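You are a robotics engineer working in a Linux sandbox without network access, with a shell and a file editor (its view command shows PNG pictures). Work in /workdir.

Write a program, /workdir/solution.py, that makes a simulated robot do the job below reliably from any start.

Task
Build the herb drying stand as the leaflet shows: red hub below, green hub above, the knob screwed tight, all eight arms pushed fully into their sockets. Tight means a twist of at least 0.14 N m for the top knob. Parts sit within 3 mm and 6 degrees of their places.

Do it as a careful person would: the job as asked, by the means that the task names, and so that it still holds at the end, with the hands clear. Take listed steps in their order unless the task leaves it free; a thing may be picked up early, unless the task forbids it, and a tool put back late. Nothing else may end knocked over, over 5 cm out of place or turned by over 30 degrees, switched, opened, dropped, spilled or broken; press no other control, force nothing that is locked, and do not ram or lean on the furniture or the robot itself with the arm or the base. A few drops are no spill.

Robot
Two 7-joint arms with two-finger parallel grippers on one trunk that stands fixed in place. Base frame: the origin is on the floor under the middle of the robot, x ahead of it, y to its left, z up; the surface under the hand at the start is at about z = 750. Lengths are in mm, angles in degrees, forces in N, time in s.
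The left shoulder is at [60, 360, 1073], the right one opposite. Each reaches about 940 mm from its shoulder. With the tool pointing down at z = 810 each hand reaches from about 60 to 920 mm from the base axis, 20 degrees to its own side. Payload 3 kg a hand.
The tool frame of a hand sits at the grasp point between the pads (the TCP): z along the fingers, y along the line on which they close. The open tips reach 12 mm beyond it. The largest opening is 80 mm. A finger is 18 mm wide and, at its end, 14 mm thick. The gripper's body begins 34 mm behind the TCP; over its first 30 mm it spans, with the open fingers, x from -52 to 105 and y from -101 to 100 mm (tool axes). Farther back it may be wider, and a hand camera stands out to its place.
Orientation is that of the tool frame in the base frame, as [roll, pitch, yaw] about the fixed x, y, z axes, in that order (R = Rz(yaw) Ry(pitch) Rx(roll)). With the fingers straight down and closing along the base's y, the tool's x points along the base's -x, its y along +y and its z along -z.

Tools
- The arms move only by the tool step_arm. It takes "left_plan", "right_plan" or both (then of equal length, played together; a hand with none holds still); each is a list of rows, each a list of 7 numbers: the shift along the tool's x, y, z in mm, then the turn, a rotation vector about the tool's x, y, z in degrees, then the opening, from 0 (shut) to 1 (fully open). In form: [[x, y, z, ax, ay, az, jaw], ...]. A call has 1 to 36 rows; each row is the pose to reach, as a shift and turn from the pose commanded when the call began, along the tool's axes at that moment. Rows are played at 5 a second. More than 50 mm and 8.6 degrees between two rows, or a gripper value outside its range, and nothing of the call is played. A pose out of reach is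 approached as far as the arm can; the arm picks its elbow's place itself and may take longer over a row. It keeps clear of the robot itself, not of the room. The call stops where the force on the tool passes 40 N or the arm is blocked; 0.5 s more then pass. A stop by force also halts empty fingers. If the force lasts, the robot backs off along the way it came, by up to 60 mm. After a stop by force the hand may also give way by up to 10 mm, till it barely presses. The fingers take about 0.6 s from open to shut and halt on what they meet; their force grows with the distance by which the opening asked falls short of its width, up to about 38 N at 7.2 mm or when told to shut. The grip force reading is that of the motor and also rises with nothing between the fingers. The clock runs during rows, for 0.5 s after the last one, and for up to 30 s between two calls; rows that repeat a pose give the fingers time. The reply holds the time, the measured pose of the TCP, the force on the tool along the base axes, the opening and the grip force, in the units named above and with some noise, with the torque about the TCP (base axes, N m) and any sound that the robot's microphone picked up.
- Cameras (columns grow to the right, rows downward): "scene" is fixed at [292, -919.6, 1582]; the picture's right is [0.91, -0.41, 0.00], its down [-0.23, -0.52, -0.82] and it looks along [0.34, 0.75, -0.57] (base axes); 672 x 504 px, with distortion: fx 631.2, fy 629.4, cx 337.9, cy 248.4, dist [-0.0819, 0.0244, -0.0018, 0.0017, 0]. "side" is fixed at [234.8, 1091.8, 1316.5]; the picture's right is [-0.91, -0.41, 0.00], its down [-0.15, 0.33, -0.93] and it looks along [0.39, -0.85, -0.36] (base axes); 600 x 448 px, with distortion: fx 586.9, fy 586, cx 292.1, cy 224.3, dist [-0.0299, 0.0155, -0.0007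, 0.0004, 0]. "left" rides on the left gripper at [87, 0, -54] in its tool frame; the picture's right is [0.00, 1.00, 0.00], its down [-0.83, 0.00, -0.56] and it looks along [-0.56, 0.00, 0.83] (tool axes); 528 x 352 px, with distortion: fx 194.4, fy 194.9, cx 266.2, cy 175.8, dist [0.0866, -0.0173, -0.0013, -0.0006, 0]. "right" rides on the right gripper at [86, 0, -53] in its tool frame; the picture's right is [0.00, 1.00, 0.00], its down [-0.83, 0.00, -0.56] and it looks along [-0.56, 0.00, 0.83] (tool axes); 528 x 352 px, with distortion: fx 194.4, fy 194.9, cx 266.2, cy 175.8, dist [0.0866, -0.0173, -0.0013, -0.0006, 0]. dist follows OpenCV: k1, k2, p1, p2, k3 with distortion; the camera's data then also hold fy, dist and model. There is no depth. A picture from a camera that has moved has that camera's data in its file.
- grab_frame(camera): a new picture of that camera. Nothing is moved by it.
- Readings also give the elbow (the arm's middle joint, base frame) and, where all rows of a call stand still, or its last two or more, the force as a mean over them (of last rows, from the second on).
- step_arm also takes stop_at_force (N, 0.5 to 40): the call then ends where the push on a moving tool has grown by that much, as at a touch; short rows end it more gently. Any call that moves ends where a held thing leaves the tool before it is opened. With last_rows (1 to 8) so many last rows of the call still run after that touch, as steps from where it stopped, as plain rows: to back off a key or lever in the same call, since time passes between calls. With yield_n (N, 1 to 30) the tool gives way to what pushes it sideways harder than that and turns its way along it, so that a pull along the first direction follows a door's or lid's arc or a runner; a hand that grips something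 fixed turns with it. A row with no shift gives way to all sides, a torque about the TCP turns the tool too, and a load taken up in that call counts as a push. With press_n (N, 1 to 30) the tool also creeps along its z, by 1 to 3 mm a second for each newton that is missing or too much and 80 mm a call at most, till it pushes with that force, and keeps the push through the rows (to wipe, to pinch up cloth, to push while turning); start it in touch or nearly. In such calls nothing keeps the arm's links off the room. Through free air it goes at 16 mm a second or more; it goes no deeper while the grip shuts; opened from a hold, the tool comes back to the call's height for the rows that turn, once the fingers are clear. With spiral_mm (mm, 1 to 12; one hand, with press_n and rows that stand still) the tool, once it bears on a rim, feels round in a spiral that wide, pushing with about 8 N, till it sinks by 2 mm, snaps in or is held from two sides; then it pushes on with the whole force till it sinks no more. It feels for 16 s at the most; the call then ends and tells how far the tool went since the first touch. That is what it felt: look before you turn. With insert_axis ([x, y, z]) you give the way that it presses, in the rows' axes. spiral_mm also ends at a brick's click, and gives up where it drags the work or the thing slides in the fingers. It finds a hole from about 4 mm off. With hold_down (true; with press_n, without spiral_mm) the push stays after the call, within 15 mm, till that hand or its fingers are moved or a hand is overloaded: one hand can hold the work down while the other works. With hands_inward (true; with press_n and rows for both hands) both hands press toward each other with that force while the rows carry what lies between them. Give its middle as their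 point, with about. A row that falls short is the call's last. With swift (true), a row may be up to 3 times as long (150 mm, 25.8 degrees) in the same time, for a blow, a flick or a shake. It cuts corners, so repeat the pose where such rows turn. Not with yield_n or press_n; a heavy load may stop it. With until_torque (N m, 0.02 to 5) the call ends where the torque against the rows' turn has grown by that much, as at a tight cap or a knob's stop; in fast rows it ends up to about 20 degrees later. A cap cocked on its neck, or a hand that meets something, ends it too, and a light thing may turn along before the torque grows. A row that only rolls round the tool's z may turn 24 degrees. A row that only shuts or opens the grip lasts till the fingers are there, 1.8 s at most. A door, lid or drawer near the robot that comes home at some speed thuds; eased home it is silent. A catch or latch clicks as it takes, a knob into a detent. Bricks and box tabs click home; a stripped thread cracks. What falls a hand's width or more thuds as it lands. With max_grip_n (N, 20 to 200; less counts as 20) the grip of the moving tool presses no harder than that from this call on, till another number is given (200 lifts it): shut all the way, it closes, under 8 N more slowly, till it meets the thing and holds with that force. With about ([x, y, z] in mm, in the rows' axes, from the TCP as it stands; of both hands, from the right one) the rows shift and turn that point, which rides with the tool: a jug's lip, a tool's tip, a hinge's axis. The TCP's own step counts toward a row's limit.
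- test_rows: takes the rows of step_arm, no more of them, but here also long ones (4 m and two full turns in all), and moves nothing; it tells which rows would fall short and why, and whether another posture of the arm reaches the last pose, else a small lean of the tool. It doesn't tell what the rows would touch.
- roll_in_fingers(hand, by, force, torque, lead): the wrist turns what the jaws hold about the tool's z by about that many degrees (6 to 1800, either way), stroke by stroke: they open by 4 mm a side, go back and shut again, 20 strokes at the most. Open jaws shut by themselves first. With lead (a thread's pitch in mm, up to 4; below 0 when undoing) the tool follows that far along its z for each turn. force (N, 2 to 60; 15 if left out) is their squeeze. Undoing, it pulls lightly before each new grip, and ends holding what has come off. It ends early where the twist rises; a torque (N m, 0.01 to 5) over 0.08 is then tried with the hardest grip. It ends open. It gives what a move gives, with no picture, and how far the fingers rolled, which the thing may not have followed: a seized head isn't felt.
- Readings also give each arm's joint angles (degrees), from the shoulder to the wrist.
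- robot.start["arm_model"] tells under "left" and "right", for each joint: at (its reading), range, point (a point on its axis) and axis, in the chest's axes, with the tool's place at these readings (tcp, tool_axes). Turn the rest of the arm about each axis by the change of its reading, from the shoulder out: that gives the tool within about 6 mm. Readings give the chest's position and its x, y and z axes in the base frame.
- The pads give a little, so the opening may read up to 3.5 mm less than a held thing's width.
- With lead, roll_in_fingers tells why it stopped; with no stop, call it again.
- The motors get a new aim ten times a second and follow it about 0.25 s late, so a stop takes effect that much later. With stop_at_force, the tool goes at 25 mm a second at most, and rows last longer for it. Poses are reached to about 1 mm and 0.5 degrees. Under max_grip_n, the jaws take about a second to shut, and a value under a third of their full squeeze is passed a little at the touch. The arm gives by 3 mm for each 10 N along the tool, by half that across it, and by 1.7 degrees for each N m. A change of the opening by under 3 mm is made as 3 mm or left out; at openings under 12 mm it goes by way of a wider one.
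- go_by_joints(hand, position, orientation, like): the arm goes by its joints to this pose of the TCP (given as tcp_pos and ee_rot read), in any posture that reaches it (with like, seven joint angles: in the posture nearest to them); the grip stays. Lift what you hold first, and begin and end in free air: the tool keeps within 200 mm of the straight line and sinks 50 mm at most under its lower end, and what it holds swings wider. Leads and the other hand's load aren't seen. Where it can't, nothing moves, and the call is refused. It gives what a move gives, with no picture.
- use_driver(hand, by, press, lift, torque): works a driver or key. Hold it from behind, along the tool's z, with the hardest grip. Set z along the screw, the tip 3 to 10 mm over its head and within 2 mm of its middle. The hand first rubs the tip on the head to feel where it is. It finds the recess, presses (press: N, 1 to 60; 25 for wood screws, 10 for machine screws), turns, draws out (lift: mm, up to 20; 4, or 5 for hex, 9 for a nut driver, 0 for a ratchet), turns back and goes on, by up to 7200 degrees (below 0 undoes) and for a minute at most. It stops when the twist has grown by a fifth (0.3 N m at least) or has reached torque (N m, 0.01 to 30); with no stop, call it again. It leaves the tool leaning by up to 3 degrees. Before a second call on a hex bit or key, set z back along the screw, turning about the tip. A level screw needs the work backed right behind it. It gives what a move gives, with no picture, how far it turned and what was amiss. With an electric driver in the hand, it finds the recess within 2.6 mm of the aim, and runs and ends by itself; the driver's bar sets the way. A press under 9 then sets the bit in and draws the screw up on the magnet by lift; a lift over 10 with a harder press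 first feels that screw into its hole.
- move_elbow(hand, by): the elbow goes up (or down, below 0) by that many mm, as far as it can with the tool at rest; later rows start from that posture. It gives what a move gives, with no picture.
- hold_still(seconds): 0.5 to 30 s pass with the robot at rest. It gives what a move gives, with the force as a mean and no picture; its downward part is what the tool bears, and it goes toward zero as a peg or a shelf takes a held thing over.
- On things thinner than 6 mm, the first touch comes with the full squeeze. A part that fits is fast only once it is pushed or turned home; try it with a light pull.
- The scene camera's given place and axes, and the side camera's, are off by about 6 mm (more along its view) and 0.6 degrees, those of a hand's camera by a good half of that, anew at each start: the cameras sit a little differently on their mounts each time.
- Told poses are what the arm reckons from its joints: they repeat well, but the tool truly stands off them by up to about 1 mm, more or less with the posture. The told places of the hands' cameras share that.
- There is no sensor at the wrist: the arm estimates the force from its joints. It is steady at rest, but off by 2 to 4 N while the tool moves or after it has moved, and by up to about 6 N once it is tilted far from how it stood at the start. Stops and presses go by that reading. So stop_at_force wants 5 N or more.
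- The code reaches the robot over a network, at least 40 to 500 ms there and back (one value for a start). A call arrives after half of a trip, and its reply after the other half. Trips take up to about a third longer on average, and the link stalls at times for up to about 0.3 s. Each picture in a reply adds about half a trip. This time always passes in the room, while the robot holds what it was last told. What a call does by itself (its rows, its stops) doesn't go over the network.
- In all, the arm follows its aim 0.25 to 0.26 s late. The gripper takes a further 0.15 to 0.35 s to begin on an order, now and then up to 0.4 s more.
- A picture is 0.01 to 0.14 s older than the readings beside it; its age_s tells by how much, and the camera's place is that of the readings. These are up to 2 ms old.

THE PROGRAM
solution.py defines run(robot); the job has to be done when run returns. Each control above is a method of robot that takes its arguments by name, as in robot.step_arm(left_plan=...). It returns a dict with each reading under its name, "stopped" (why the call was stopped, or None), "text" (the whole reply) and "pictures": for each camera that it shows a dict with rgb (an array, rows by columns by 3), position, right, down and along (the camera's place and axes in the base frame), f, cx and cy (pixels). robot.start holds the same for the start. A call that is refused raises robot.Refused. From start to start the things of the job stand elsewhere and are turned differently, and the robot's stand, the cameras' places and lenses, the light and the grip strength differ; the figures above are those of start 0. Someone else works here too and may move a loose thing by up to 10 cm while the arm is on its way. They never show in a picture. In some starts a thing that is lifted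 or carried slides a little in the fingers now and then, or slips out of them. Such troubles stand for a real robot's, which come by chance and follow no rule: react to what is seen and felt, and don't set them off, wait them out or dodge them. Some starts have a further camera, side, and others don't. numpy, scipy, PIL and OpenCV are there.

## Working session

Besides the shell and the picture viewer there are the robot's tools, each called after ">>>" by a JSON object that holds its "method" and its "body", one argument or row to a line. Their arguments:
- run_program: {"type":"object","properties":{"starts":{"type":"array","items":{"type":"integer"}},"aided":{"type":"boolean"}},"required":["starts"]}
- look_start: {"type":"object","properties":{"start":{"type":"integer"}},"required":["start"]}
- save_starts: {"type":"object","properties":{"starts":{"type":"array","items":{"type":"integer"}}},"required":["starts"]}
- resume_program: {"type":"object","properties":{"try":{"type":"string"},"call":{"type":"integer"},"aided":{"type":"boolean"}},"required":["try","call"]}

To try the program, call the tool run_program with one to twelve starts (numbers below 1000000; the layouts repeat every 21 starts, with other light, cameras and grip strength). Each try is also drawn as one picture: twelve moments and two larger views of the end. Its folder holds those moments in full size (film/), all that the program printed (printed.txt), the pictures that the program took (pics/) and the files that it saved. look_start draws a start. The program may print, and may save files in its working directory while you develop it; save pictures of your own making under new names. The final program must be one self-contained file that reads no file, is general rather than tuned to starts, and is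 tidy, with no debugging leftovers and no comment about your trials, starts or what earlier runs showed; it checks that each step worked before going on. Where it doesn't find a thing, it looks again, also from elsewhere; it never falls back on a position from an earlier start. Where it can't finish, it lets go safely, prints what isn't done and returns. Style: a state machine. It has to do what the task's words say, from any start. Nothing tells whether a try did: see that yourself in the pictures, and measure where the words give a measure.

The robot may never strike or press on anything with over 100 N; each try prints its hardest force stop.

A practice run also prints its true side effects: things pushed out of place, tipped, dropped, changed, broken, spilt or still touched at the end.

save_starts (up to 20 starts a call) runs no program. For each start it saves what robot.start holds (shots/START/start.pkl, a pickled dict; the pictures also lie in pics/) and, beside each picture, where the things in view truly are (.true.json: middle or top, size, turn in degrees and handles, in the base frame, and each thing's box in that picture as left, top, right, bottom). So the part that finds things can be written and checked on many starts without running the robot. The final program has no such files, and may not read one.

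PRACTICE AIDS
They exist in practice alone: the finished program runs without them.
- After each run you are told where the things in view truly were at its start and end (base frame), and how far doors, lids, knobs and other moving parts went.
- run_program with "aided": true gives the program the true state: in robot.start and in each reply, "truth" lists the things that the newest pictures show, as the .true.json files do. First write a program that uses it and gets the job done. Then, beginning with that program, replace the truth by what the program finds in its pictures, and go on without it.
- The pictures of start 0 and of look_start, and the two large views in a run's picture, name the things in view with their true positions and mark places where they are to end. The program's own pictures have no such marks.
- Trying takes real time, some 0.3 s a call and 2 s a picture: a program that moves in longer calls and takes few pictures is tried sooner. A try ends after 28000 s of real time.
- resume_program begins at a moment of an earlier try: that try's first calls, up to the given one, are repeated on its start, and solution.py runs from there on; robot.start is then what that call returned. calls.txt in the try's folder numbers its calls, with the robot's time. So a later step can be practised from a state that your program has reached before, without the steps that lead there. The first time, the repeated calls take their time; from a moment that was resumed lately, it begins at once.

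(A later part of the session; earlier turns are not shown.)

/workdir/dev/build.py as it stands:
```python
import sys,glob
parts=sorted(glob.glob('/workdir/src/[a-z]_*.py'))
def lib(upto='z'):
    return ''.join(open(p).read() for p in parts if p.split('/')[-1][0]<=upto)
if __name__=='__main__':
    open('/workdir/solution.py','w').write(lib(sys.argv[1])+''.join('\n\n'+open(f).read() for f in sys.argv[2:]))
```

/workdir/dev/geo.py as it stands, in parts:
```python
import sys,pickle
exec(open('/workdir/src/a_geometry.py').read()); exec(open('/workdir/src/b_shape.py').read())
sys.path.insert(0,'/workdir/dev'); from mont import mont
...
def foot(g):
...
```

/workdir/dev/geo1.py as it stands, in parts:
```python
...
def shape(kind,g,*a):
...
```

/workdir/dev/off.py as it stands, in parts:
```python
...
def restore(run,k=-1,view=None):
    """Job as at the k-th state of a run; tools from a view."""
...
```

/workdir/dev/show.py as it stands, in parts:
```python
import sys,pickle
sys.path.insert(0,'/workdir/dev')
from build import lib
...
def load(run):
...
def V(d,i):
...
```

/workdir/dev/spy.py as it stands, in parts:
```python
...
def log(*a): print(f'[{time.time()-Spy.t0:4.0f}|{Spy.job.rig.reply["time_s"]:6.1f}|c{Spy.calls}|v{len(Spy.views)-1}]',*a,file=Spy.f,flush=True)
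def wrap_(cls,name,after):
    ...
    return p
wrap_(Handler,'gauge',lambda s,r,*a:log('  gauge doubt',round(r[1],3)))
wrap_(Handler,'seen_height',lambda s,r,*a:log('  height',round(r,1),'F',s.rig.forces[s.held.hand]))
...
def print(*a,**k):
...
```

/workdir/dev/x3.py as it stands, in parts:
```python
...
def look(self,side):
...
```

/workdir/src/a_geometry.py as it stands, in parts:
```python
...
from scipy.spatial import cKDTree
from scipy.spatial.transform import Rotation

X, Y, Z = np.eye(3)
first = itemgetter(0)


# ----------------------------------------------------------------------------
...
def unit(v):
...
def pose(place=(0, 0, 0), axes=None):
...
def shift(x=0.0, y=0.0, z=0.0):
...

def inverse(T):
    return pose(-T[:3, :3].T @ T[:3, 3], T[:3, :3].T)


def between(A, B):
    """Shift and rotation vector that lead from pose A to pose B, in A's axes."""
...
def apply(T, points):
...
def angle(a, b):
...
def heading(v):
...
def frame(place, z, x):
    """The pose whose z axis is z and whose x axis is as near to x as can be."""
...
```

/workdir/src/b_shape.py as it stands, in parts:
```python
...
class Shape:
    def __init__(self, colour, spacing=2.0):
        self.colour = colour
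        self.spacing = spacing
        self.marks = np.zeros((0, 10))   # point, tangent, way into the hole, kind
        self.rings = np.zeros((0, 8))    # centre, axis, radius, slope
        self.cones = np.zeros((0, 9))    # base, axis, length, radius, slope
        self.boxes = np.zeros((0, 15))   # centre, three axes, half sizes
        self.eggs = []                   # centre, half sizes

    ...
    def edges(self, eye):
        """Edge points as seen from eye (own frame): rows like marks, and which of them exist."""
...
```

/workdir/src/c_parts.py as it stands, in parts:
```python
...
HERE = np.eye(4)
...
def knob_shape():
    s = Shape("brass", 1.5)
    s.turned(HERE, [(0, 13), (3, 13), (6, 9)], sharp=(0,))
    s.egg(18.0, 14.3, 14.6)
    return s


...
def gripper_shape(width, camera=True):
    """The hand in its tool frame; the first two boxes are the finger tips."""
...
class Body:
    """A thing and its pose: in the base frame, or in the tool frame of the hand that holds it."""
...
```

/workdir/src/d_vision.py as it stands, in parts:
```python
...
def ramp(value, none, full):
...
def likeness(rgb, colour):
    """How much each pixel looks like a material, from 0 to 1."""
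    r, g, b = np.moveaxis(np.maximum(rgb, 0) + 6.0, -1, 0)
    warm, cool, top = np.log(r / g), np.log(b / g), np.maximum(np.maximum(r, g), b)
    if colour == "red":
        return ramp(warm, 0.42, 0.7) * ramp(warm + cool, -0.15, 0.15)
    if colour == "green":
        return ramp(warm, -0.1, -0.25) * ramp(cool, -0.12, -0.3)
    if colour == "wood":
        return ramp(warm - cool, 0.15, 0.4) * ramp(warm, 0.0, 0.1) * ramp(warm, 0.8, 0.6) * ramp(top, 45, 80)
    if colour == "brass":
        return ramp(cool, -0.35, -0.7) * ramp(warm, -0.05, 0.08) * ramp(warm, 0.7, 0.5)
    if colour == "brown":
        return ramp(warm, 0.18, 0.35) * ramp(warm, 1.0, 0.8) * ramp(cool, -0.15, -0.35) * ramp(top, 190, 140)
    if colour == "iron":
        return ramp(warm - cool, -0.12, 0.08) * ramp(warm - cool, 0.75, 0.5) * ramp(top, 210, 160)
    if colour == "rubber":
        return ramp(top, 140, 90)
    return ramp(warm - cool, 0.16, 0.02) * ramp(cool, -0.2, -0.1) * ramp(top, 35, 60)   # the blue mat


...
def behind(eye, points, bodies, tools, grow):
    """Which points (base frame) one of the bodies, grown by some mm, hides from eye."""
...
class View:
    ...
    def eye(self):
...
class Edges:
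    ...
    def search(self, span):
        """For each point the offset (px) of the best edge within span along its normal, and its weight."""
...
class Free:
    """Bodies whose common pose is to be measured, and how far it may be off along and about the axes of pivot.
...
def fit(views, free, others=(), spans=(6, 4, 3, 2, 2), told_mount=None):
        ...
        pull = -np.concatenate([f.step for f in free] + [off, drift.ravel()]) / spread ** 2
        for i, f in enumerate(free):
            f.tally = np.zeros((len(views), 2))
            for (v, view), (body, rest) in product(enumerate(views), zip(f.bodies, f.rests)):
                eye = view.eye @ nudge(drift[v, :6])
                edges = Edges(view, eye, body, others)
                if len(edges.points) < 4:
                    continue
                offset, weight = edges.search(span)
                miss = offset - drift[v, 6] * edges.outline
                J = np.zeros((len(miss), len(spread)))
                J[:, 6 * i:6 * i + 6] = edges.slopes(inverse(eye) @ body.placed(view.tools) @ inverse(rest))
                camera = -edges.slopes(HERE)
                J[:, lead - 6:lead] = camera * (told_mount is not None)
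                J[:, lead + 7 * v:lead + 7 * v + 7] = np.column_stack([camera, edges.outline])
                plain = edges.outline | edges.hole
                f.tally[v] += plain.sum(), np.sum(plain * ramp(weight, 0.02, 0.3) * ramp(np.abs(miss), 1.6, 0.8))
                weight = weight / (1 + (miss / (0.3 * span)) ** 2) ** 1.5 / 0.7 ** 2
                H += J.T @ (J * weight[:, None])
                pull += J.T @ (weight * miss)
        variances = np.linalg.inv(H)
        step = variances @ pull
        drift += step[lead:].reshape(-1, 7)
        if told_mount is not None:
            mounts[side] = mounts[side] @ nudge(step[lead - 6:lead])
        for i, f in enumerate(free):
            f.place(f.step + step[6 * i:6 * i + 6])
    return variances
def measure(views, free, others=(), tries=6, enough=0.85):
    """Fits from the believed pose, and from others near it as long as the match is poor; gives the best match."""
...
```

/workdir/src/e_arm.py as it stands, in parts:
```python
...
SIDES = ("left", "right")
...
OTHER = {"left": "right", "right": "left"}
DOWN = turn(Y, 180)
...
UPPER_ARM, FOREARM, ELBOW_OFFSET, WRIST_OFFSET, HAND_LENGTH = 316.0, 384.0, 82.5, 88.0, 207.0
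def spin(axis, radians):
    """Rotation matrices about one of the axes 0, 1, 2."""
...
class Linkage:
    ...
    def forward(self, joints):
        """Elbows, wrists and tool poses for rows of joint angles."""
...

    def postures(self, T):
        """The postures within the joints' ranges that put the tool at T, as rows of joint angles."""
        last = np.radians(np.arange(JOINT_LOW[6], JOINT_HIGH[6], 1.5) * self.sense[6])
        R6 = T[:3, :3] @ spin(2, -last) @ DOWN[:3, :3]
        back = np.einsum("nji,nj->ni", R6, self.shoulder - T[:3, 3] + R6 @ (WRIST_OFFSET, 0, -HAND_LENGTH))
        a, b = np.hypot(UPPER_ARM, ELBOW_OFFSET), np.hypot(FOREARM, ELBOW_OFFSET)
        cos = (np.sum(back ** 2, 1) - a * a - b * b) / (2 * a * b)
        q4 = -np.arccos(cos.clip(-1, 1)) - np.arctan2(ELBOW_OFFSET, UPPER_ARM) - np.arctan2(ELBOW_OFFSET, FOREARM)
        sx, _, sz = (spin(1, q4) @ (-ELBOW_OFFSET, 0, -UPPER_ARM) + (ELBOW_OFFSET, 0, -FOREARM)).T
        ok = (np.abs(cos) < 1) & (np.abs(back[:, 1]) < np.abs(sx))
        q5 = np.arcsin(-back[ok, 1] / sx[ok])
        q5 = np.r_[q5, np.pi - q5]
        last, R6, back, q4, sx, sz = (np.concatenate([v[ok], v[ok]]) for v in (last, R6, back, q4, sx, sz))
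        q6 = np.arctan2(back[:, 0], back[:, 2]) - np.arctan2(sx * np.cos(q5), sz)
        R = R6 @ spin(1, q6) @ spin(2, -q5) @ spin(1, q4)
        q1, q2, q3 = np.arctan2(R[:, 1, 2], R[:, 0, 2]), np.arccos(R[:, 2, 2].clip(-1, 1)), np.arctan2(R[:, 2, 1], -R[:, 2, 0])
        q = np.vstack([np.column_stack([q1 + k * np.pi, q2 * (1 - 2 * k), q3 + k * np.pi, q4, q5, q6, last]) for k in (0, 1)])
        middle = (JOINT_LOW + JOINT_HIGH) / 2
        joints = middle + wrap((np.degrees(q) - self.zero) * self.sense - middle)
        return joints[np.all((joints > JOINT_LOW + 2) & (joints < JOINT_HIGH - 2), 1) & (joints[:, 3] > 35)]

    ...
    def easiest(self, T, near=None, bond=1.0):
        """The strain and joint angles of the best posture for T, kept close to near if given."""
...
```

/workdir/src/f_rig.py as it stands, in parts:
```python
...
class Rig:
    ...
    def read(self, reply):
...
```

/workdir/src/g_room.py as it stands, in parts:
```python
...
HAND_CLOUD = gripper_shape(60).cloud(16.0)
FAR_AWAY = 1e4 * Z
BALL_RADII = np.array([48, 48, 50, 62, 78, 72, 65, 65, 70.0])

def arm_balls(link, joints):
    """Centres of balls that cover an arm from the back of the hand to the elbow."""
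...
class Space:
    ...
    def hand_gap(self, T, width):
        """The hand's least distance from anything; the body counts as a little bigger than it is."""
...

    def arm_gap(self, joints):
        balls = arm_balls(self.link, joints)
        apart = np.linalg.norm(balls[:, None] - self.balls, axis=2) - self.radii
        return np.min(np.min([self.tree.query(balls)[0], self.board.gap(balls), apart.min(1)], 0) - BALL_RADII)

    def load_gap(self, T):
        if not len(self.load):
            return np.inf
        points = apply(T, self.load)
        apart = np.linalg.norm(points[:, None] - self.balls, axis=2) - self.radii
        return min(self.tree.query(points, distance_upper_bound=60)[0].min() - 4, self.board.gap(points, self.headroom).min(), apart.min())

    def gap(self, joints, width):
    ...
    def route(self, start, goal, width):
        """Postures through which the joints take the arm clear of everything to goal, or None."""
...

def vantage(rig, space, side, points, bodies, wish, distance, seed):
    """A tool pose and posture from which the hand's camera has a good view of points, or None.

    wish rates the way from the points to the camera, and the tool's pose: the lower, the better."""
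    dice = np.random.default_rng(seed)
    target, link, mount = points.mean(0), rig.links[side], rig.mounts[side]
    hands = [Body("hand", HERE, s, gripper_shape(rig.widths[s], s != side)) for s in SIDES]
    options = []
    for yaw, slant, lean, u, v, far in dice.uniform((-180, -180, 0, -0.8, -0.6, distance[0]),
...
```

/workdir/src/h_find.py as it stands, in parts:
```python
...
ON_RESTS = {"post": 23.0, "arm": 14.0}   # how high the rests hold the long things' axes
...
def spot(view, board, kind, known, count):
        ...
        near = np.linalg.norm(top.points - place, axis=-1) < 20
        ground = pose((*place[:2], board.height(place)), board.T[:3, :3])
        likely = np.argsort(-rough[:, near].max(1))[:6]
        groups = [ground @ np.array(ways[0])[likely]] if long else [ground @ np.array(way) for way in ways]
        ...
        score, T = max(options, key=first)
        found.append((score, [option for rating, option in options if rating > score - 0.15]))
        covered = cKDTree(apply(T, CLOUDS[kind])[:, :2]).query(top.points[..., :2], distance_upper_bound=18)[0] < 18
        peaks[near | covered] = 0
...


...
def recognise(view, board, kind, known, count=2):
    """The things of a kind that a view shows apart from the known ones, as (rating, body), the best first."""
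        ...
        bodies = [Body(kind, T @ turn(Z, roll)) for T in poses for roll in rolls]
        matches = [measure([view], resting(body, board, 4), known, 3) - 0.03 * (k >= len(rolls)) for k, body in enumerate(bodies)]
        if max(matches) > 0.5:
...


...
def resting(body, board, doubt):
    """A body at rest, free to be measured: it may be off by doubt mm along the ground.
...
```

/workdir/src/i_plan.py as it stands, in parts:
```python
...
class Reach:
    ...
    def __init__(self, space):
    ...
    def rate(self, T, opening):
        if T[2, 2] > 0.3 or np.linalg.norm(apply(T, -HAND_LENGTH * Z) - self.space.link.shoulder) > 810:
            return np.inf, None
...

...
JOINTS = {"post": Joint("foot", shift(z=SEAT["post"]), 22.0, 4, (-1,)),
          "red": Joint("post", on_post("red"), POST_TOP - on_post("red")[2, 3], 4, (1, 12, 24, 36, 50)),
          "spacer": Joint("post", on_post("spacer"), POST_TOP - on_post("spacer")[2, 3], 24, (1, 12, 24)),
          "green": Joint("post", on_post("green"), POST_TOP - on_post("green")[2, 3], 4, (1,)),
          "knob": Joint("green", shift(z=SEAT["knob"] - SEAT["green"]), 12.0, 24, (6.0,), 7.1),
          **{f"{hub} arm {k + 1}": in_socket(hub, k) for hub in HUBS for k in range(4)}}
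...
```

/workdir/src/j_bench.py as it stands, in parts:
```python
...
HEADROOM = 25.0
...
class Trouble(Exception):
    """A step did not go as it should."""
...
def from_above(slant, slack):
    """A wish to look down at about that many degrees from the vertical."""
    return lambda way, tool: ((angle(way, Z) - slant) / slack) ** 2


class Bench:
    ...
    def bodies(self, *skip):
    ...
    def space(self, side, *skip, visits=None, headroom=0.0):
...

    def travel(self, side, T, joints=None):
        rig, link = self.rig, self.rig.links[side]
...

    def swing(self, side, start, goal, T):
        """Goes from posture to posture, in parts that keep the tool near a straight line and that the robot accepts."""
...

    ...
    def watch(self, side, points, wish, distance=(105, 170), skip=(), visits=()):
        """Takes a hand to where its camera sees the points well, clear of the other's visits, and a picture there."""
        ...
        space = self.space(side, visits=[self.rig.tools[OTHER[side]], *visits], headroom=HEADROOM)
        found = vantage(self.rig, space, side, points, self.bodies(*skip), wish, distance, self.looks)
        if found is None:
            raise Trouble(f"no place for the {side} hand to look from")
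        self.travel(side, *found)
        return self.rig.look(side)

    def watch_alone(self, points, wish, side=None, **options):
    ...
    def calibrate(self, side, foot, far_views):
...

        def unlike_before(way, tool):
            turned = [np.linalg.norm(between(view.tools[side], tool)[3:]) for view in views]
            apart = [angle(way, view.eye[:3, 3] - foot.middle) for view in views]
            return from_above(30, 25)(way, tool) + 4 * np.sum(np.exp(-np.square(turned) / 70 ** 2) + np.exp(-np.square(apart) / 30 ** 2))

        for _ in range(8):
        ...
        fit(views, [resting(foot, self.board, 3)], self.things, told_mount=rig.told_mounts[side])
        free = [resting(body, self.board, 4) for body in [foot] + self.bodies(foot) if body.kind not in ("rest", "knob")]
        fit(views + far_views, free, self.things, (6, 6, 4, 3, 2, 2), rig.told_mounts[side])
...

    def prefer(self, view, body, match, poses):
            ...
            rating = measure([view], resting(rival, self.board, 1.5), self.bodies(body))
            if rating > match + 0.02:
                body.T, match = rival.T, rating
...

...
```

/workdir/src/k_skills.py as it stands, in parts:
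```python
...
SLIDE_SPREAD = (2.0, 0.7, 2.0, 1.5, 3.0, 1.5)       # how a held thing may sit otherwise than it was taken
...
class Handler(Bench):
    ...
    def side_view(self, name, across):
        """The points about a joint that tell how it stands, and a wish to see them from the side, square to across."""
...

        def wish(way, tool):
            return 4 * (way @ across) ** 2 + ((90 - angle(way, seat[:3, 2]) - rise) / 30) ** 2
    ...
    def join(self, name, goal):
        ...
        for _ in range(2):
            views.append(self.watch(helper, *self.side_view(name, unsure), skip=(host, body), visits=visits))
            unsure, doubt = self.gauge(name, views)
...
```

View /tmp/a.png

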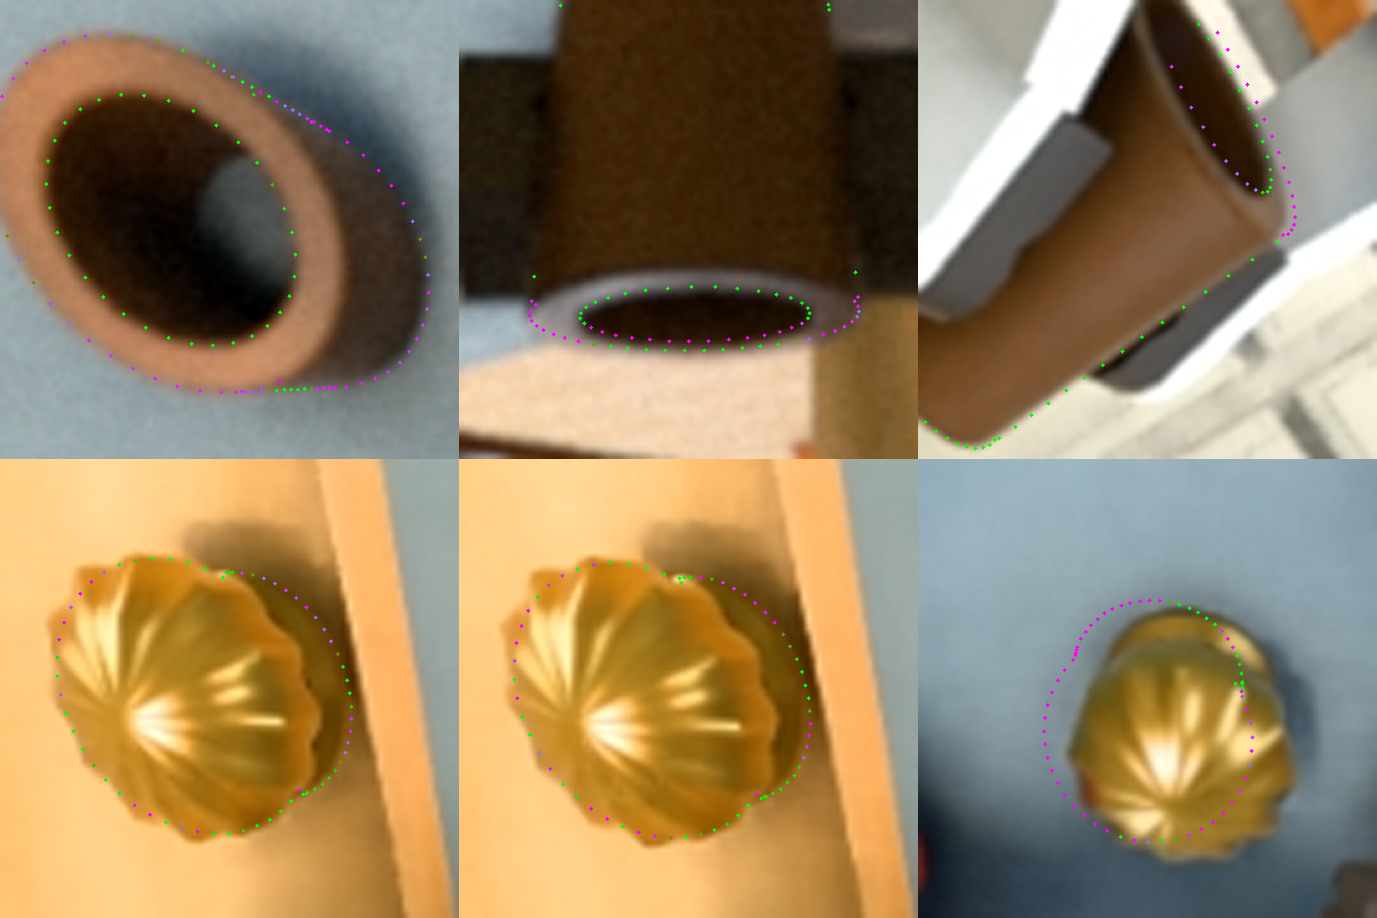

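```bash
cd /workdir && cat > dev/ed.py <<'EOF'
def sub(f,a,b):
    f='/workdir/'+f; s=open(f).read(); assert s.count(a)==1,(f,a,s.count(a)); open(f,'w').write(s.replace(a,b))
def between_(f,a,b,new):
    """replace from the start of a up to the start of b (or the end)"""
    f='/workdir/'+f; s=open(f).read(); assert s.count(a)==1,(f,a,s.count(a)); i=s.index(a); j=len(s) if b is None else s.index(b,i+1); open(f,'w').write(s[:i]+new+s[j:])
EOF
python3 - <<'EOF'
import sys; sys.path.insert(0,'/workdir/dev')
from ed import *
sub('src/a_geometry.py','''def inverse(T):
    return pose(-T[:3, :3].T @ T[:3, 3], T[:3, :3].T)


''','')
sub('src/a_geometry.py','first = itemgetter(0)\n','first = itemgetter(0)\ninverse = np.linalg.inv\n')
sub('src/b_shape.py','''    def __init__(self, colour, spacing=2.0):
        self.colour = colour
        self.spacing = spacing
''','''    def __init__(self, colour, spacing=2.0, roughness=0.0):
        self.colour = colour
        self.spacing = spacing           # of the edge points
        self.roughness = roughness       # how far the real outline strays from this one
''')
sub('src/c_parts.py','Shape("brass", 1.5)','Shape("brass", 1.5, 0.6)')
sub('src/d_vision.py','''        return ramp(warm, 0.18, 0.35) * ramp(warm, 1.0, 0.8) * ramp(cool, -0.15, -0.35) * ramp(top, 190, 140)
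''','''        matt = ramp(warm, 0.18, 0.35) * ramp(cool, -0.15, -0.35) * ramp(top, 190, 140)
        return np.maximum(matt, 0.4 * ramp(warm, -0.02, 0.1) * ramp(top, 240, 205)) * ramp(warm, 1.0, 0.8)
''')
sub('src/d_vision.py','''                plain = edges.outline | edges.hole
                f.tally[v] += plain.sum(), np.sum(plain * ramp(weight, 0.02, 0.3) * ramp(np.abs(miss), 1.6, 0.8))
                weight = weight / (1 + (miss / (0.3 * span)) ** 2) ** 1.5 / 0.7 ** 2
''','''                plain = edges.outline | edges.hole
                slack = 1 + body.shape.roughness * view.lens[0, 0] / edges.points[:, 2]
                f.tally[v] += plain.sum(), np.sum(plain * ramp(weight, 0.02, 0.25) * ramp(np.abs(miss) / slack, 1.6, 0.8))
                weight = weight / (1 + (miss / slack / (0.3 * span)) ** 2) ** 1.5 / (0.7 * slack) ** 2
''')
sub('src/d_vision.py','offset, weight = edges.search(span)','offset, weight = edges.search(span + 1.5 * body.shape.roughness)')
sub('src/j_bench.py','if body.kind not in ("rest", "knob")]','if body.kind != "rest"]')
sub('src/j_bench.py','if rating > match + 0.02:','if rating > match + (0.02 if body.kind in ON_RESTS else 0.06):')

between_('src/g_room.py','def vantage(',None,'''def vantages(rig, space, side, points, bodies, wish, distance, seed):
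    """Tool poses and postures from which the hand's camera has a good view of points, the best first.

    wish rates rows of ways from the points to the camera, and of the tool's axes: the lower, the better."""
    target, link, mount = points.mean(0), rig.links[side], rig.mounts[side]
    low, high = (0, 0, 0, -0.95, -0.65, distance[0]), (2 * np.pi, 2 * np.pi, 1, 0.95, 0.3, distance[1])
    yaw, slant, lean, u, v, far = np.random.default_rng(seed).uniform(low, high, (40000, 6)).T
    R = spin(2, slant) @ spin(0, np.radians(100) * lean) @ spin(2, yaw) @ DOWN[:3, :3]
    ray = unit(np.column_stack([u, v, np.ones_like(u)]))
    way = -np.einsum("nij,nj->ni", R @ mount[:3, :3], ray)
    places = target + far[:, None] * way - R @ mount[:3, 3]
    seen = far[:, None, None] * ray[:, None] + (points - target) @ (R @ mount[:3, :3])
    outside = np.mean(np.any(np.abs(seen[..., :2]) > seen[..., 2:] * (1.15, 0.78), axis=2), axis=1)
    cost = 8 * outside + 0.6 * u * u + (far - distance[0]) / 70 + 0.6 * lean ** 2 + wish(way, R)

    order = np.argsort(cost)
    order = order[link.may_reach(places[order], R[order, :, 2])]
    balls = places[order, None] + HAND_BALLS[:, :3] @ R[order].transpose(0, 2, 1)
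    order = order[np.all(space.gaps(balls) > HAND_BALLS[:, 3] + 12, axis=1)]

    hands = [Body("hand", HERE, s, gripper_shape(rig.widths[s], s != side)) for s in SIDES]
    found = []
    for k in order[:600]:
        if len(found) > 2 and cost[k] > found[2][0]:
            break
        T = pose(places[k], R[k])
        gap = min(space.hand_gap(T, rig.widths[side]), space.load_gap(T))
        strain, joints = link.easiest(T, rig.joints[side], 0.12) if gap > 14 else (np.inf, None)
        if joints is None or (len(found) > 2 and cost[k] + strain > found[2][0]):
            continue
        gap = min(gap, space.arm_gap(joints))
        if gap > 14:
            covered = behind((T @ mount)[:3, 3], points, bodies + hands, {**rig.tools, side: T}, 2.0).mean()
            found.append((cost[k] + strain + 6 * covered + 2 * ramp(gap, 35, 14), T, joints))
            found.sort(key=first)
    return [option[1:] for option in found[:6]]
''')
sub('src/g_room.py','''FAR_AWAY = 1e4 * Z
''','''HAND_BALLS = np.array([(0, 50, -5, 10), (0, -50, -5, 10), (0, 72, -70, 31), (0, -72, -70, 31), (0, 0, -70, 35),
                       (88, 0, -58, 18), (0, 0, -130, 55), (0, 0, -210, 48.0)])   # centres and radii, inside an open hand
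FAR_AWAY = 1e4 * Z
''')
sub('src/g_room.py','''    def arm_gap(self, joints):
        balls = arm_balls(self.link, joints)
        apart = np.linalg.norm(balls[:, None] - self.balls, axis=2) - self.radii
        return np.min(np.min([self.tree.query(balls)[0], self.board.gap(balls), apart.min(1)], 0) - BALL_RADII)

    def load_gap(self, T):
        if not len(self.load):
            return np.inf
        points = apply(T, self.load)
        apart = np.linalg.norm(points[:, None] - self.balls, axis=2) - self.radii
        return min(self.tree.query(points, distance_upper_bound=60)[0].min() - 4, self.board.gap(points, self.headroom).min(), apart.min())
''','''    def gaps(self, points, most=70.0):
        """The points' distances from anything."""
        flat = points.reshape(-1, 3)
        gaps = np.minimum(self.tree.query(flat, distance_upper_bound=most)[0], self.board.gap(flat, self.headroom))
        return np.minimum(gaps, np.min(cdist(flat, self.balls) - self.radii, axis=1)).reshape(points.shape[:-1])

    def arm_gap(self, joints):
        return np.min(self.gaps(arm_balls(self.link, joints), 120) - BALL_RADII)

    def load_gap(self, T):
        return np.min(self.gaps(apply(T, self.load)), initial=np.inf) - 4
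''')
sub('src/a_geometry.py','from scipy.spatial.transform','from scipy.spatial.distance import cdist\nfrom scipy.spatial.transform')
sub('src/e_arm.py','''    def postures(self, T):''','''    def may_reach(self, places, ways):
        """Whether the arm is long enough for tools at these places that point these ways."""
        back = places - HAND_LENGTH * ways - self.shoulder
        return np.hypot(np.sum(back * ways, -1), np.linalg.norm(np.cross(back, ways), axis=-1) - WRIST_OFFSET) < 718

    def postures(self, T):''')
sub('src/i_plan.py','''if T[2, 2] > 0.3 or np.linalg.norm(apply(T, -HAND_LENGTH * Z) - self.space.link.shoulder) > 810:''','''if T[2, 2] > 0.3 or not self.space.link.may_reach(T[:3, 3], T[:3, 2]):''')
sub('src/j_bench.py','''        found = vantage(self.rig, space, side, points, self.bodies(*skip), wish, distance, self.looks)
        if found is None:
            raise Trouble(f"no place for the {side} hand to look from")
        self.travel(side, *found)
        return self.rig.look(side)
''','''        for T, joints in vantages(self.rig, space, side, points, self.bodies(*skip), wish, distance, self.looks):
            way = self.way_to(side, joints)
            if way:
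                self.follow(side, way, T)
                return self.rig.look(side)
        raise Trouble(f"no place for the {side} hand to look from")
''')
between_('src/j_bench.py','    def travel(self, side, T, joints=None):','    def swing(','''    def way_to(self, side, joints):
        return self.space(side, headroom=HEADROOM).route(self.rig.joints[side], joints, self.rig.widths[side])

    def travel(self, side, T):
        for bond in (0.12, 1.5, 0):
            joints = self.rig.links[side].easiest(T, self.rig.joints[side], bond)[1]
            way = joints is not None and self.way_to(side, joints)
            if way:
                return self.follow(side, way, T)
        raise Trouble(f"no free way for the {side} hand")

    def follow(self, side, way, T):
        """Goes through postures; the last one puts the tool at T."""
        tools = [*self.rig.links[side].forward(np.array(way))[2][:-1], T]
        for start, goal, tool in zip([self.rig.joints[side]] + way, way, tools):
            self.swing(side, start, goal, tool)

''')
sub('src/j_bench.py','''        def unlike_before(way, tool):
            turned = [np.linalg.norm(between(view.tools[side], tool)[3:]) for view in views]
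            apart = [angle(way, view.eye[:3, 3] - foot.middle) for view in views]
            return from_above(30, 25)(way, tool) + 4 * np.sum(np.exp(-np.square(turned) / 70 ** 2) + np.exp(-np.square(apart) / 30 ** 2))
''','''        def unlike_before(way, axes):
            cost = from_above(30, 25)(way, axes)
            for view in views:
                turned = np.degrees(Rotation.from_matrix(view.tools[side][:3, :3].T @ axes).magnitude())
                apart = angle(way, view.eye[:3, 3] - foot.middle)
                cost += 4 * np.exp(-(turned / 70) ** 2) + 4 * np.exp(-(apart / 30) ** 2)
            return cost
''')
sub('src/j_bench.py','return lambda way, tool:','return lambda way, axes:')
sub('src/k_skills.py','def wish(way, tool):','def wish(way, axes):')
sub('src/k_skills.py','views.append(self.watch(helper, *self.side_view(name, unsure), skip=(host, body), visits=visits))','views.append(self.watch(helper, *self.side_view(name, unsure), (105, 260), (host, body), visits))')
sub('dev/spy.py',"wrap_(Handler,'gauge'","""_vant=vantages
def vantages(rig,space,side,points,*a):
    t=time.time(); r=_vant(rig,space,side,points,*a)
    if r:
        e=(r[0][0]@rig.mounts[side])[:3,3]-points.mean(0); log(f'  vantage {side} n{len(r)} far{np.linalg.norm(e):.0f} rise{90-angle(e,Z):.0f} head{heading(e):.0f} lean{angle(-r[0][0][:3,2],Z):.0f} {time.time()-t:.1f}s')
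    return r
wrap_(Handler,'gauge'""")
EOF
cat > /tmp/q.py <<'EOF'
import sys,time; sys.path.insert(0,'/workdir/dev')
from off import *
for run,name,vi in (('021_start5','post',20),('021_start1','red',34),('021_start13','green',64)):
    job,d=restore(run); v,bs=V(d,vi); rig=job.rig
    for b in job.things: b.T=frame(b.T[:3,3],b.T[:3,2],b.T[:3,0])
    body=job.held; side=body.hand; helper=OTHER[side]; rig.tools=dict(v.tools)
    for s in SIDES: rig.joints[s]=rig.links[s].easiest(rig.tools[s],rig.joints[s],.12)[1]
    unsure=unit(rig.tools[side][:3,2 if name=='post' else 0]*(1,1,0))
    pts,wish=job.side_view(name,unsure); low=shift(z=-{'post':30,'red':52,'green':45}[name])@rig.tools[side]
    sp=job.space(helper,visits=[rig.tools[side],low,low@shift(z=-45)],headroom=HEADROOM)
    for seed in (1,2):
      t=time.time(); r=vantages(rig,sp,helper,pts,job.bodies(body,job.stand[JOINTS[name].host]),wish,(105,260),seed); print(run,len(r),round(time.time()-t,1))
      for T,q in r[:3]:
        e=(T@rig.mounts[helper])[:3,3]-pts.mean(0); print(f'   far{np.linalg.norm(e):.0f} rise{90-angle(e,Z):.0f} across{unit(e)@unsure:.2f} lean{angle(-T[:3,2],Z):.0f}',q,job.way_to(helper,q) is not None)
for run,i,kind in (('021_start13',43,'spacer'),('021_start13',48,'spacer'),('021_start13',51,'spacer'),('018_start7',16,'knob'),('021_start7',16,'knob'),('021_start13',22,'knob')):
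    d=load(run); v,bs=V(d,i); b=[b for b in bs if b.kind==kind][0]; board=restore(run)[0].board
    f=Free([b],SLIDE_SPREAD,HERE) if b.hand else resting(b,board,3); print(kind,measure([v],f,bs),f.step,b.middle)
    if not b.hand: print([(round(s,2),x.middle,x.T[:3,2]) for s,x in recognise(v,board,kind,[x for x in bs if x is not b])])
EOF
python3 /tmp/q.py
```

```text
021_start5 6 1.4
   far196 rise34 across0.06 lean42 [ -1.94  52.49   5.12  69.55  44.6   59.55 -66.5 ] True
   far218 rise31 across-0.10 lean26 [ -2.74  49.62   4.99  75.96  27.65  52.54 -36.5 ] True
   far207 rise32 across-0.23 lean28 [ -2.13  42.7    5.19  90.31  33.93  36.26 -30.5 ] True
021_start5 6 2.1
   far233 rise26 across-0.16 lean47 [ -5.61  42.61   3.55  87.39  57.02  53.93 -72.5 ] True
   far228 rise41 across0.07 lean35 [  0.33  39.83   5.18  84.02  38.16  55.11 -96.5 ] True
   far234 rise44 across-0.18 lean45 [ -6.    44.86   5.47  79.02  47.95  62.56 -38.  ] True
021_start1 6 2.4
   far216 rise11 across-0.53 lean57 [  1.57  47.79   9.77  69.44  56.95  63.2  -17.  ] True
   far234 rise7 across-0.48 lean70 [  0.48  46.57   8.7   69.06  68.92  71.74 -60.5 ] True
   far255 rise6 across-0.46 lean62 [  1.17  37.83   9.19  81.46  69.55  51.04 -69.5 ] True
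021_start1 6 2.9
   far258 rise8 across-0.53 lean55 [  4.09  32.5    6.48  84.97  57.43  66.   -89.  ] True
   far254 rise10 across-0.45 lean56 [   2.4    20.12    9.84  106.3    66.06   55.04 -167.  ] True
   far170 rise16 across-0.49 lean90 [  6.3   49.18   5.04  84.27 103.8   70.72  20.5 ] True
021_start13 6 3.1
   far165 rise-4 across0.01 lean94 [ -6.86  51.57  17.63  80.63  95.2   70.24 -47.  ] True
   far216 rise11 across-0.18 lean57 [  1.84  48.89   4.34  66.93  59.58  68.05 -18.5 ] True
   far234 rise7 across-0.24 lean70 [ -2.19  47.42   8.1   67.33  67.9   74.98 -60.5 ] True
021_start13 6 3.1
   far193 rise7 across-0.02 lean77 [ -0.11  48.82   6.73  75.51  79.11  74.39 -26.  ] True
   far197 rise-0 across0.01 lean71 [ -5.44  48.73  14.4   80.19  70.41  64.87 -17.  ] True
   far166 rise2 across0.10 lean71 [  4.63  48.72   3.96  78.93  76.43  70.25 -11.  ] True
spacer 0.9237059649157948 [-0.03 -0.01  0.06 -0.27 -0.08 -0.  ] [655.45  39.7  774.06]
[(np.float64(1.46), array([655.44,  39.69, 774.06]), array([-0.,  0.,  1.]))]
spacer 0.7161719087104986 [ 0.08  0.02 -0.22  0.1   0.23 -0.03] [-0.29 -0.03  4.58]
spacer 0.849808530337807 [ 0.51  0.13  0.42  0.26 -0.16 -0.08] [ 0.87 -0.21  4.25]
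knob 0.8610370360940145 [ 0.25 -0.06  0.2   0.    0.01  0.  ] [908.79  83.78 767.2 ]
[(np.float64(1.32), array([903.4 ,  81.43, 764.06]), array([-0.93, -0.38,  0.  ]))]
knob 0.8988013810633185 [ 0.35 -0.04  0.24  0.    0.01  0.  ] [908.42  84.56 767.24]
[(np.float64(1.32), array([903.23,  82.46, 764.06]), array([-0.93, -0.37, -0.  ]))]
knob 0.8623135194219551 [ 0.69 -4.05  0.09 -0.01 -0.01 -0.  ] [ 718.27 -150.38  776.09]
[(np.float64(1.65), array([ 718.44, -150.97,  776.17]), array([-0., -0.,  1.]))]
```

```bash
cd /workdir && python3 - <<'EOF'
import sys; sys.path.insert(0,'/workdir/dev')
from ed import *
sub('src/h_find.py','found.append((score, [option for rating, option in options if rating > score - 0.15]))','found.append((score, [options[0][1]] + [option for rating, option in options[1:] if rating > score - 0.15]))')
sub('src/h_find.py','- 0.03 * (k >= len(rolls))','- 0.05 * (k >= len(rolls))')
EOF
python3 /tmp/q.py | tail -6; python3 dev/build.py z dev/spy.py
```

```text
knob 0.8610370360940145 [ 0.25 -0.06  0.2   0.    0.01  0.  ] [908.79  83.78 767.2 ]
[(np.float64(1.3), array([903.4 ,  81.43, 764.06]), array([-0.93, -0.38,  0.  ]))]
knob 0.8988013810633185 [ 0.35 -0.04  0.24  0.    0.01  0.  ] [908.42  84.56 767.24]
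[(np.float64(1.3), array([903.23,  82.46, 764.06]), array([-0.93, -0.37, -0.  ]))]
knob 0.8623135194219551 [ 0.69 -4.05  0.09 -0.01 -0.01 -0.  ] [ 718.27 -150.38  776.09]
[(np.float64(1.65), array([ 718.44, -150.97,  776.17]), array([-0., -0.,  1.]))]
```

>>> {"method": "run_program", "body": {
  "starts": [13,7,5,1]
}}

```text
start 13: the program ran to its end; ended at 769 s after 280 calls; force stops 0; side effects: none; picture: runs/022_start13/film.png
truly, at the start (base frame, mm): herb stand post middle [850.0, 241.0, 782.0], turned 147.0 degrees; hub spacer middle [655.0, 40.0, 774.0], turned -90.0 degrees; drying arm middle [770.0, 245.0, 773.0], turned 0.0 degrees; drying arm middle [724.0, 245.0, 773.0], turned 0.0 degrees; drying arm middle [678.0, 245.0, 773.0], turned 0.0 degrees; drying arm middle [632.0, 245.0, 773.0], turned 0.0 degrees; red hub middle [635.0, -114.0, 772.0], turned 85.0 degrees; drying arm middle [770.0, -245.0, 773.0], turned 0.0 degrees; drying arm middle [724.0, -245.0, 773.0], turned 0.0 degrees; drying arm middle [678.0, -245.0, 773.0], turned 0.0 degrees; drying arm middle [632.0, -245.0, 773.0], turned 0.0 degrees; green hub middle [752.0, -367.0, 772.0], turned 161.0 degrees; top knob middle [719.0, -149.0, 775.0], turned 85.0 degrees; herb stand work board middle [740.0, 0.0, 765.0], turned -90.0 degrees; herb stand foot middle [790.0, 0.0, 773.0], turned -90.0 degrees
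truly, at the end (base frame, mm): herb stand post middle [755.0, -11.0, 876.0], turned -75.0 degrees; hub spacer middle [755.0, -12.0, 933.0], turned -90.0 degrees; drying arm middle [770.0, 245.0, 773.0], turned 0.0 degrees; drying arm middle [724.0, 245.0, 773.0], turned 0.0 degrees; drying arm middle [678.0, 245.0, 773.0], turned 0.0 degrees; drying arm middle [632.0, 245.0, 773.0], turned 0.0 degrees; red hub middle [754.0, -12.0, 905.0], turned 105.0 degrees; drying arm middle [770.0, -245.0, 773.0], turned 0.0 degrees; drying arm middle [724.0, -245.0, 773.0], turned 0.0 degrees; drying arm middle [678.0, -245.0, 773.0], turned 0.0 degrees; drying arm middle [632.0, -245.0, 773.0], turned 0.0 degrees; green hub middle [755.0, -11.0, 961.0], turned -165.0 degrees; top knob middle [755.0, -11.0, 990.0], turned -166.0 degrees; herb stand foot middle [754.0, -11.0, 773.0], turned -76.0 degrees; herb stand work board middle [740.0, 0.0, 765.0], turned -90.0 degrees; herb stand leaflet middle [1092.0, 49.0, 883.0], turned -101.0 degrees
truly, parts that move: kitchen scale tare button slides from 0 (shut) to 2 (open) mm: -0 at the start, -0 to -0 on the way, -0 at the end
post: in place
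red: in place
spacer: in place
green: in place
knob: in place
tighten: the knob does not come tight

start 7: the program ran to its end; ended at 170 s after 49 calls; force stops 0; side effects: none; picture: runs/022_start7/film.png
truly, at the start (base frame, mm): herb stand post middle [850.0, 291.0, 782.0], turned 155.0 degrees; hub spacer middle [638.0, 70.0, 774.0], turned -172.0 degrees; drying arm middle [770.0, 295.0, 773.0], turned 0.0 degrees; drying arm middle [724.0, 295.0, 773.0], turned 0.0 degrees; drying arm middle [678.0, 295.0, 773.0], turned 0.0 degrees; drying arm middle [632.0, 295.0, 773.0], turned 0.0 degrees; red hub middle [658.0, -23.0, 772.0], turned 117.0 degrees; drying arm middle [770.0, -195.0, 773.0], turned 0.0 degrees; drying arm middle [724.0, -195.0, 773.0], turned 0.0 degrees; drying arm middle [678.0, -195.0, 773.0], turned 0.0 degrees; drying arm middle [632.0, -195.0, 773.0], turned 0.0 degrees; green hub middle [837.0, -295.0, 772.0], turned 29.0 degrees; top knob middle [908.0, 85.0, 766.0], turned 142.0 degrees; herb stand work board middle [740.0, 50.0, 765.0], turned -90.0 degrees; herb stand foot middle [790.0, 50.0, 773.0], turned -90.0 degrees
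truly, at the end (base frame, mm): herb stand post middle [850.0, 291.0, 782.0], turned 122.0 degrees; hub spacer middle [638.0, 70.0, 774.0], turned -171.0 degrees; drying arm middle [770.0, 295.0, 773.0], turned 0.0 degrees; drying arm middle [724.0, 295.0, 773.0], turned 0.0 degrees; drying arm middle [678.0, 295.0, 773.0], turned 0.0 degrees; drying arm middle [632.0, 295.0, 773.0], turned 0.0 degrees; red hub middle [658.0, -23.0, 772.0], turned 117.0 degrees; drying arm middle [770.0, -195.0, 773.0], turned 0.0 degrees; drying arm middle [724.0, -195.0, 773.0], turned 0.0 degrees; drying arm middle [678.0, -195.0, 773.0], turned 0.0 degrees; drying arm middle [632.0, -195.0, 773.0], turned 0.0 degrees; green hub middle [837.0, -295.0, 772.0], turned 29.0 degrees; top knob middle [908.0, 85.0, 766.0], turned 142.0 degrees; herb stand foot middle [752.0, 51.0, 773.0], turned -69.0 degrees; herb stand work board middle [740.0, 50.0, 765.0], turned -90.0 degrees; herb stand leaflet middle [1078.0, 160.0, 883.0], turned -81.0 degrees
truly, parts that move: kitchen scale tare button slides from 0 (shut) to 2 (open) mm: -0 at the start, -0 to -0 on the way, -0 at the end
gather: the knob lies where no hand can take it

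start 5: the program ran to its end; ended at 739 s after 281 calls; force stops 0; side effects: none; picture: runs/022_start5/film.png
truly, at the start (base frame, mm): herb stand post middle [850.0, 91.0, 782.0], turned 157.0 degrees; hub spacer middle [616.0, -152.0, 774.0], turned 54.0 degrees; drying arm middle [770.0, 95.0, 773.0], turned 0.0 degrees; drying arm middle [724.0, 95.0, 773.0], turned 0.0 degrees; drying arm middle [678.0, 95.0, 773.0], turned 0.0 degrees; drying arm middle [632.0, 95.0, 773.0], turned 0.0 degrees; red hub middle [838.0, -300.0, 772.0], turned -45.0 degrees; drying arm middle [770.0, -395.0, 773.0], turned 0.0 degrees; drying arm middle [724.0, -395.0, 773.0], turned 0.0 degrees; drying arm middle [678.0, -395.0, 773.0], turned 0.0 degrees; drying arm middle [632.0, -395.0, 773.0], turned 0.0 degrees; green hub middle [908.0, -440.0, 767.0], turned 16.0 degrees; top knob middle [679.0, -287.0, 775.0], turned 159.0 degrees; herb stand work board middle [740.0, -150.0, 765.0], turned -90.0 degrees
truly, at the end (base frame, mm): herb stand post middle [752.0, -149.0, 876.0], turned -15.0 degrees; hub spacer middle [751.0, -149.0, 933.0], turned 33.0 degrees; drying arm middle [770.0, 95.0, 773.0], turned 0.0 degrees; drying arm middle [724.0, 95.0, 773.0], turned 0.0 degrees; drying arm middle [678.0, 95.0, 773.0], turned 0.0 degrees; drying arm middle [632.0, 95.0, 773.0], turned 0.0 degrees; red hub middle [752.0, -149.0, 905.0], turned -15.0 degrees; drying arm middle [770.0, -395.0, 773.0], turned 0.0 degrees; drying arm middle [724.0, -395.0, 773.0], turned 0.0 degrees; drying arm middle [678.0, -395.0, 773.0], turned 0.0 degrees; drying arm middle [632.0, -395.0, 773.0], turned 0.0 degrees; green hub middle [752.0, -149.0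, 961.0], turned -15.0 degrees; top knob middle [752.0, -149.0, 990.0], turned -39.0 degrees; herb stand foot middle [752.0, -149.0, 773.0], turned -105.0 degrees; herb stand work board middle [740.0, -150.0, 765.0], turned -90.0 degrees; herb stand leaflet middle [1038.0, -69.0, 883.0], turned -97.0 degrees
post: in place
red: in place
spacer: in place
green: in place
knob: in place
tighten: the knob does not come tight

start 1: the program ran to its end; ended at 769 s after 279 calls; force stops 0; side effects: none; picture: runs/022_start1/film.png
truly, at the start (base frame, mm): herb stand post middle [850.0, 191.0, 782.0], turned 160.0 degrees; hub spacer middle [645.0, -20.0, 774.0], turned -124.0 degrees; drying arm middle [770.0, 195.0, 773.0], turned 0.0 degrees; drying arm middle [724.0, 195.0, 773.0], turned 0.0 degrees; drying arm middle [678.0, 195.0, 773.0], turned 0.0 degrees; drying arm middle [632.0, 195.0, 773.0], turned 0.0 degrees; red hub middle [739.0, -167.0, 772.0], turned 87.0 degrees; drying arm middle [770.0, -295.0, 773.0], turned 0.0 degrees; drying arm middle [724.0, -295.0, 773.0], turned 0.0 degrees; drying arm middle [678.0, -295.0, 773.0], turned 0.0 degrees; drying arm middle [632.0, -295.0, 773.0], turned 0.0 degrees; green hub middle [901.0, -289.0, 769.0], turned 2.0 degrees; top knob middle [826.0, -144.0, 775.0], turned -149.0 degrees; herb stand work board middle [740.0, -50.0, 765.0], turned -90.0 degrees; herb stand foot middle [790.0, -50.0, 773.0], turned -90.0 degrees
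truly, at the end (base frame, mm): herb stand post middle [751.0, -49.0, 876.0], turned 14.0 degrees; hub spacer middle [751.0, -49.0, 933.0], turned -141.0 degrees; drying arm middle [770.0, 195.0, 773.0], turned 0.0 degrees; drying arm middle [724.0, 195.0, 773.0], turned 0.0 degrees; drying arm middle [678.0, 195.0, 773.0], turned 0.0 degrees; drying arm middle [632.0, 195.0, 773.0], turned 0.0 degrees; red hub middle [751.0, -49.0, 905.0], turned 103.0 degrees; drying arm middle [770.0, -295.0, 773.0], turned 0.0 degrees; drying arm middle [724.0, -295.0, 773.0], turned 0.0 degrees; drying arm middle [678.0, -295.0, 773.0], turned 0.0 degrees; drying arm middle [632.0, -295.0, 773.0], turned 0.0 degrees; green hub middle [751.0, -49.0, 961.0], turned 14.0 degrees; top knob middle [751.0, -49.0, 990.0], turned 3.0 degrees; herb stand foot middle [751.0, -49.0, 773.0], turned -75.0 degrees; herb stand work board middle [740.0, -50.0, 765.0], turned -90.0 degrees; herb stand leaflet middle [1076.0, -11.0, 883.0], turned -86.0 degrees
post: in place
red: in place
spacer: in place
green: in place
knob: in place
tighten: the knob does not come tight
```

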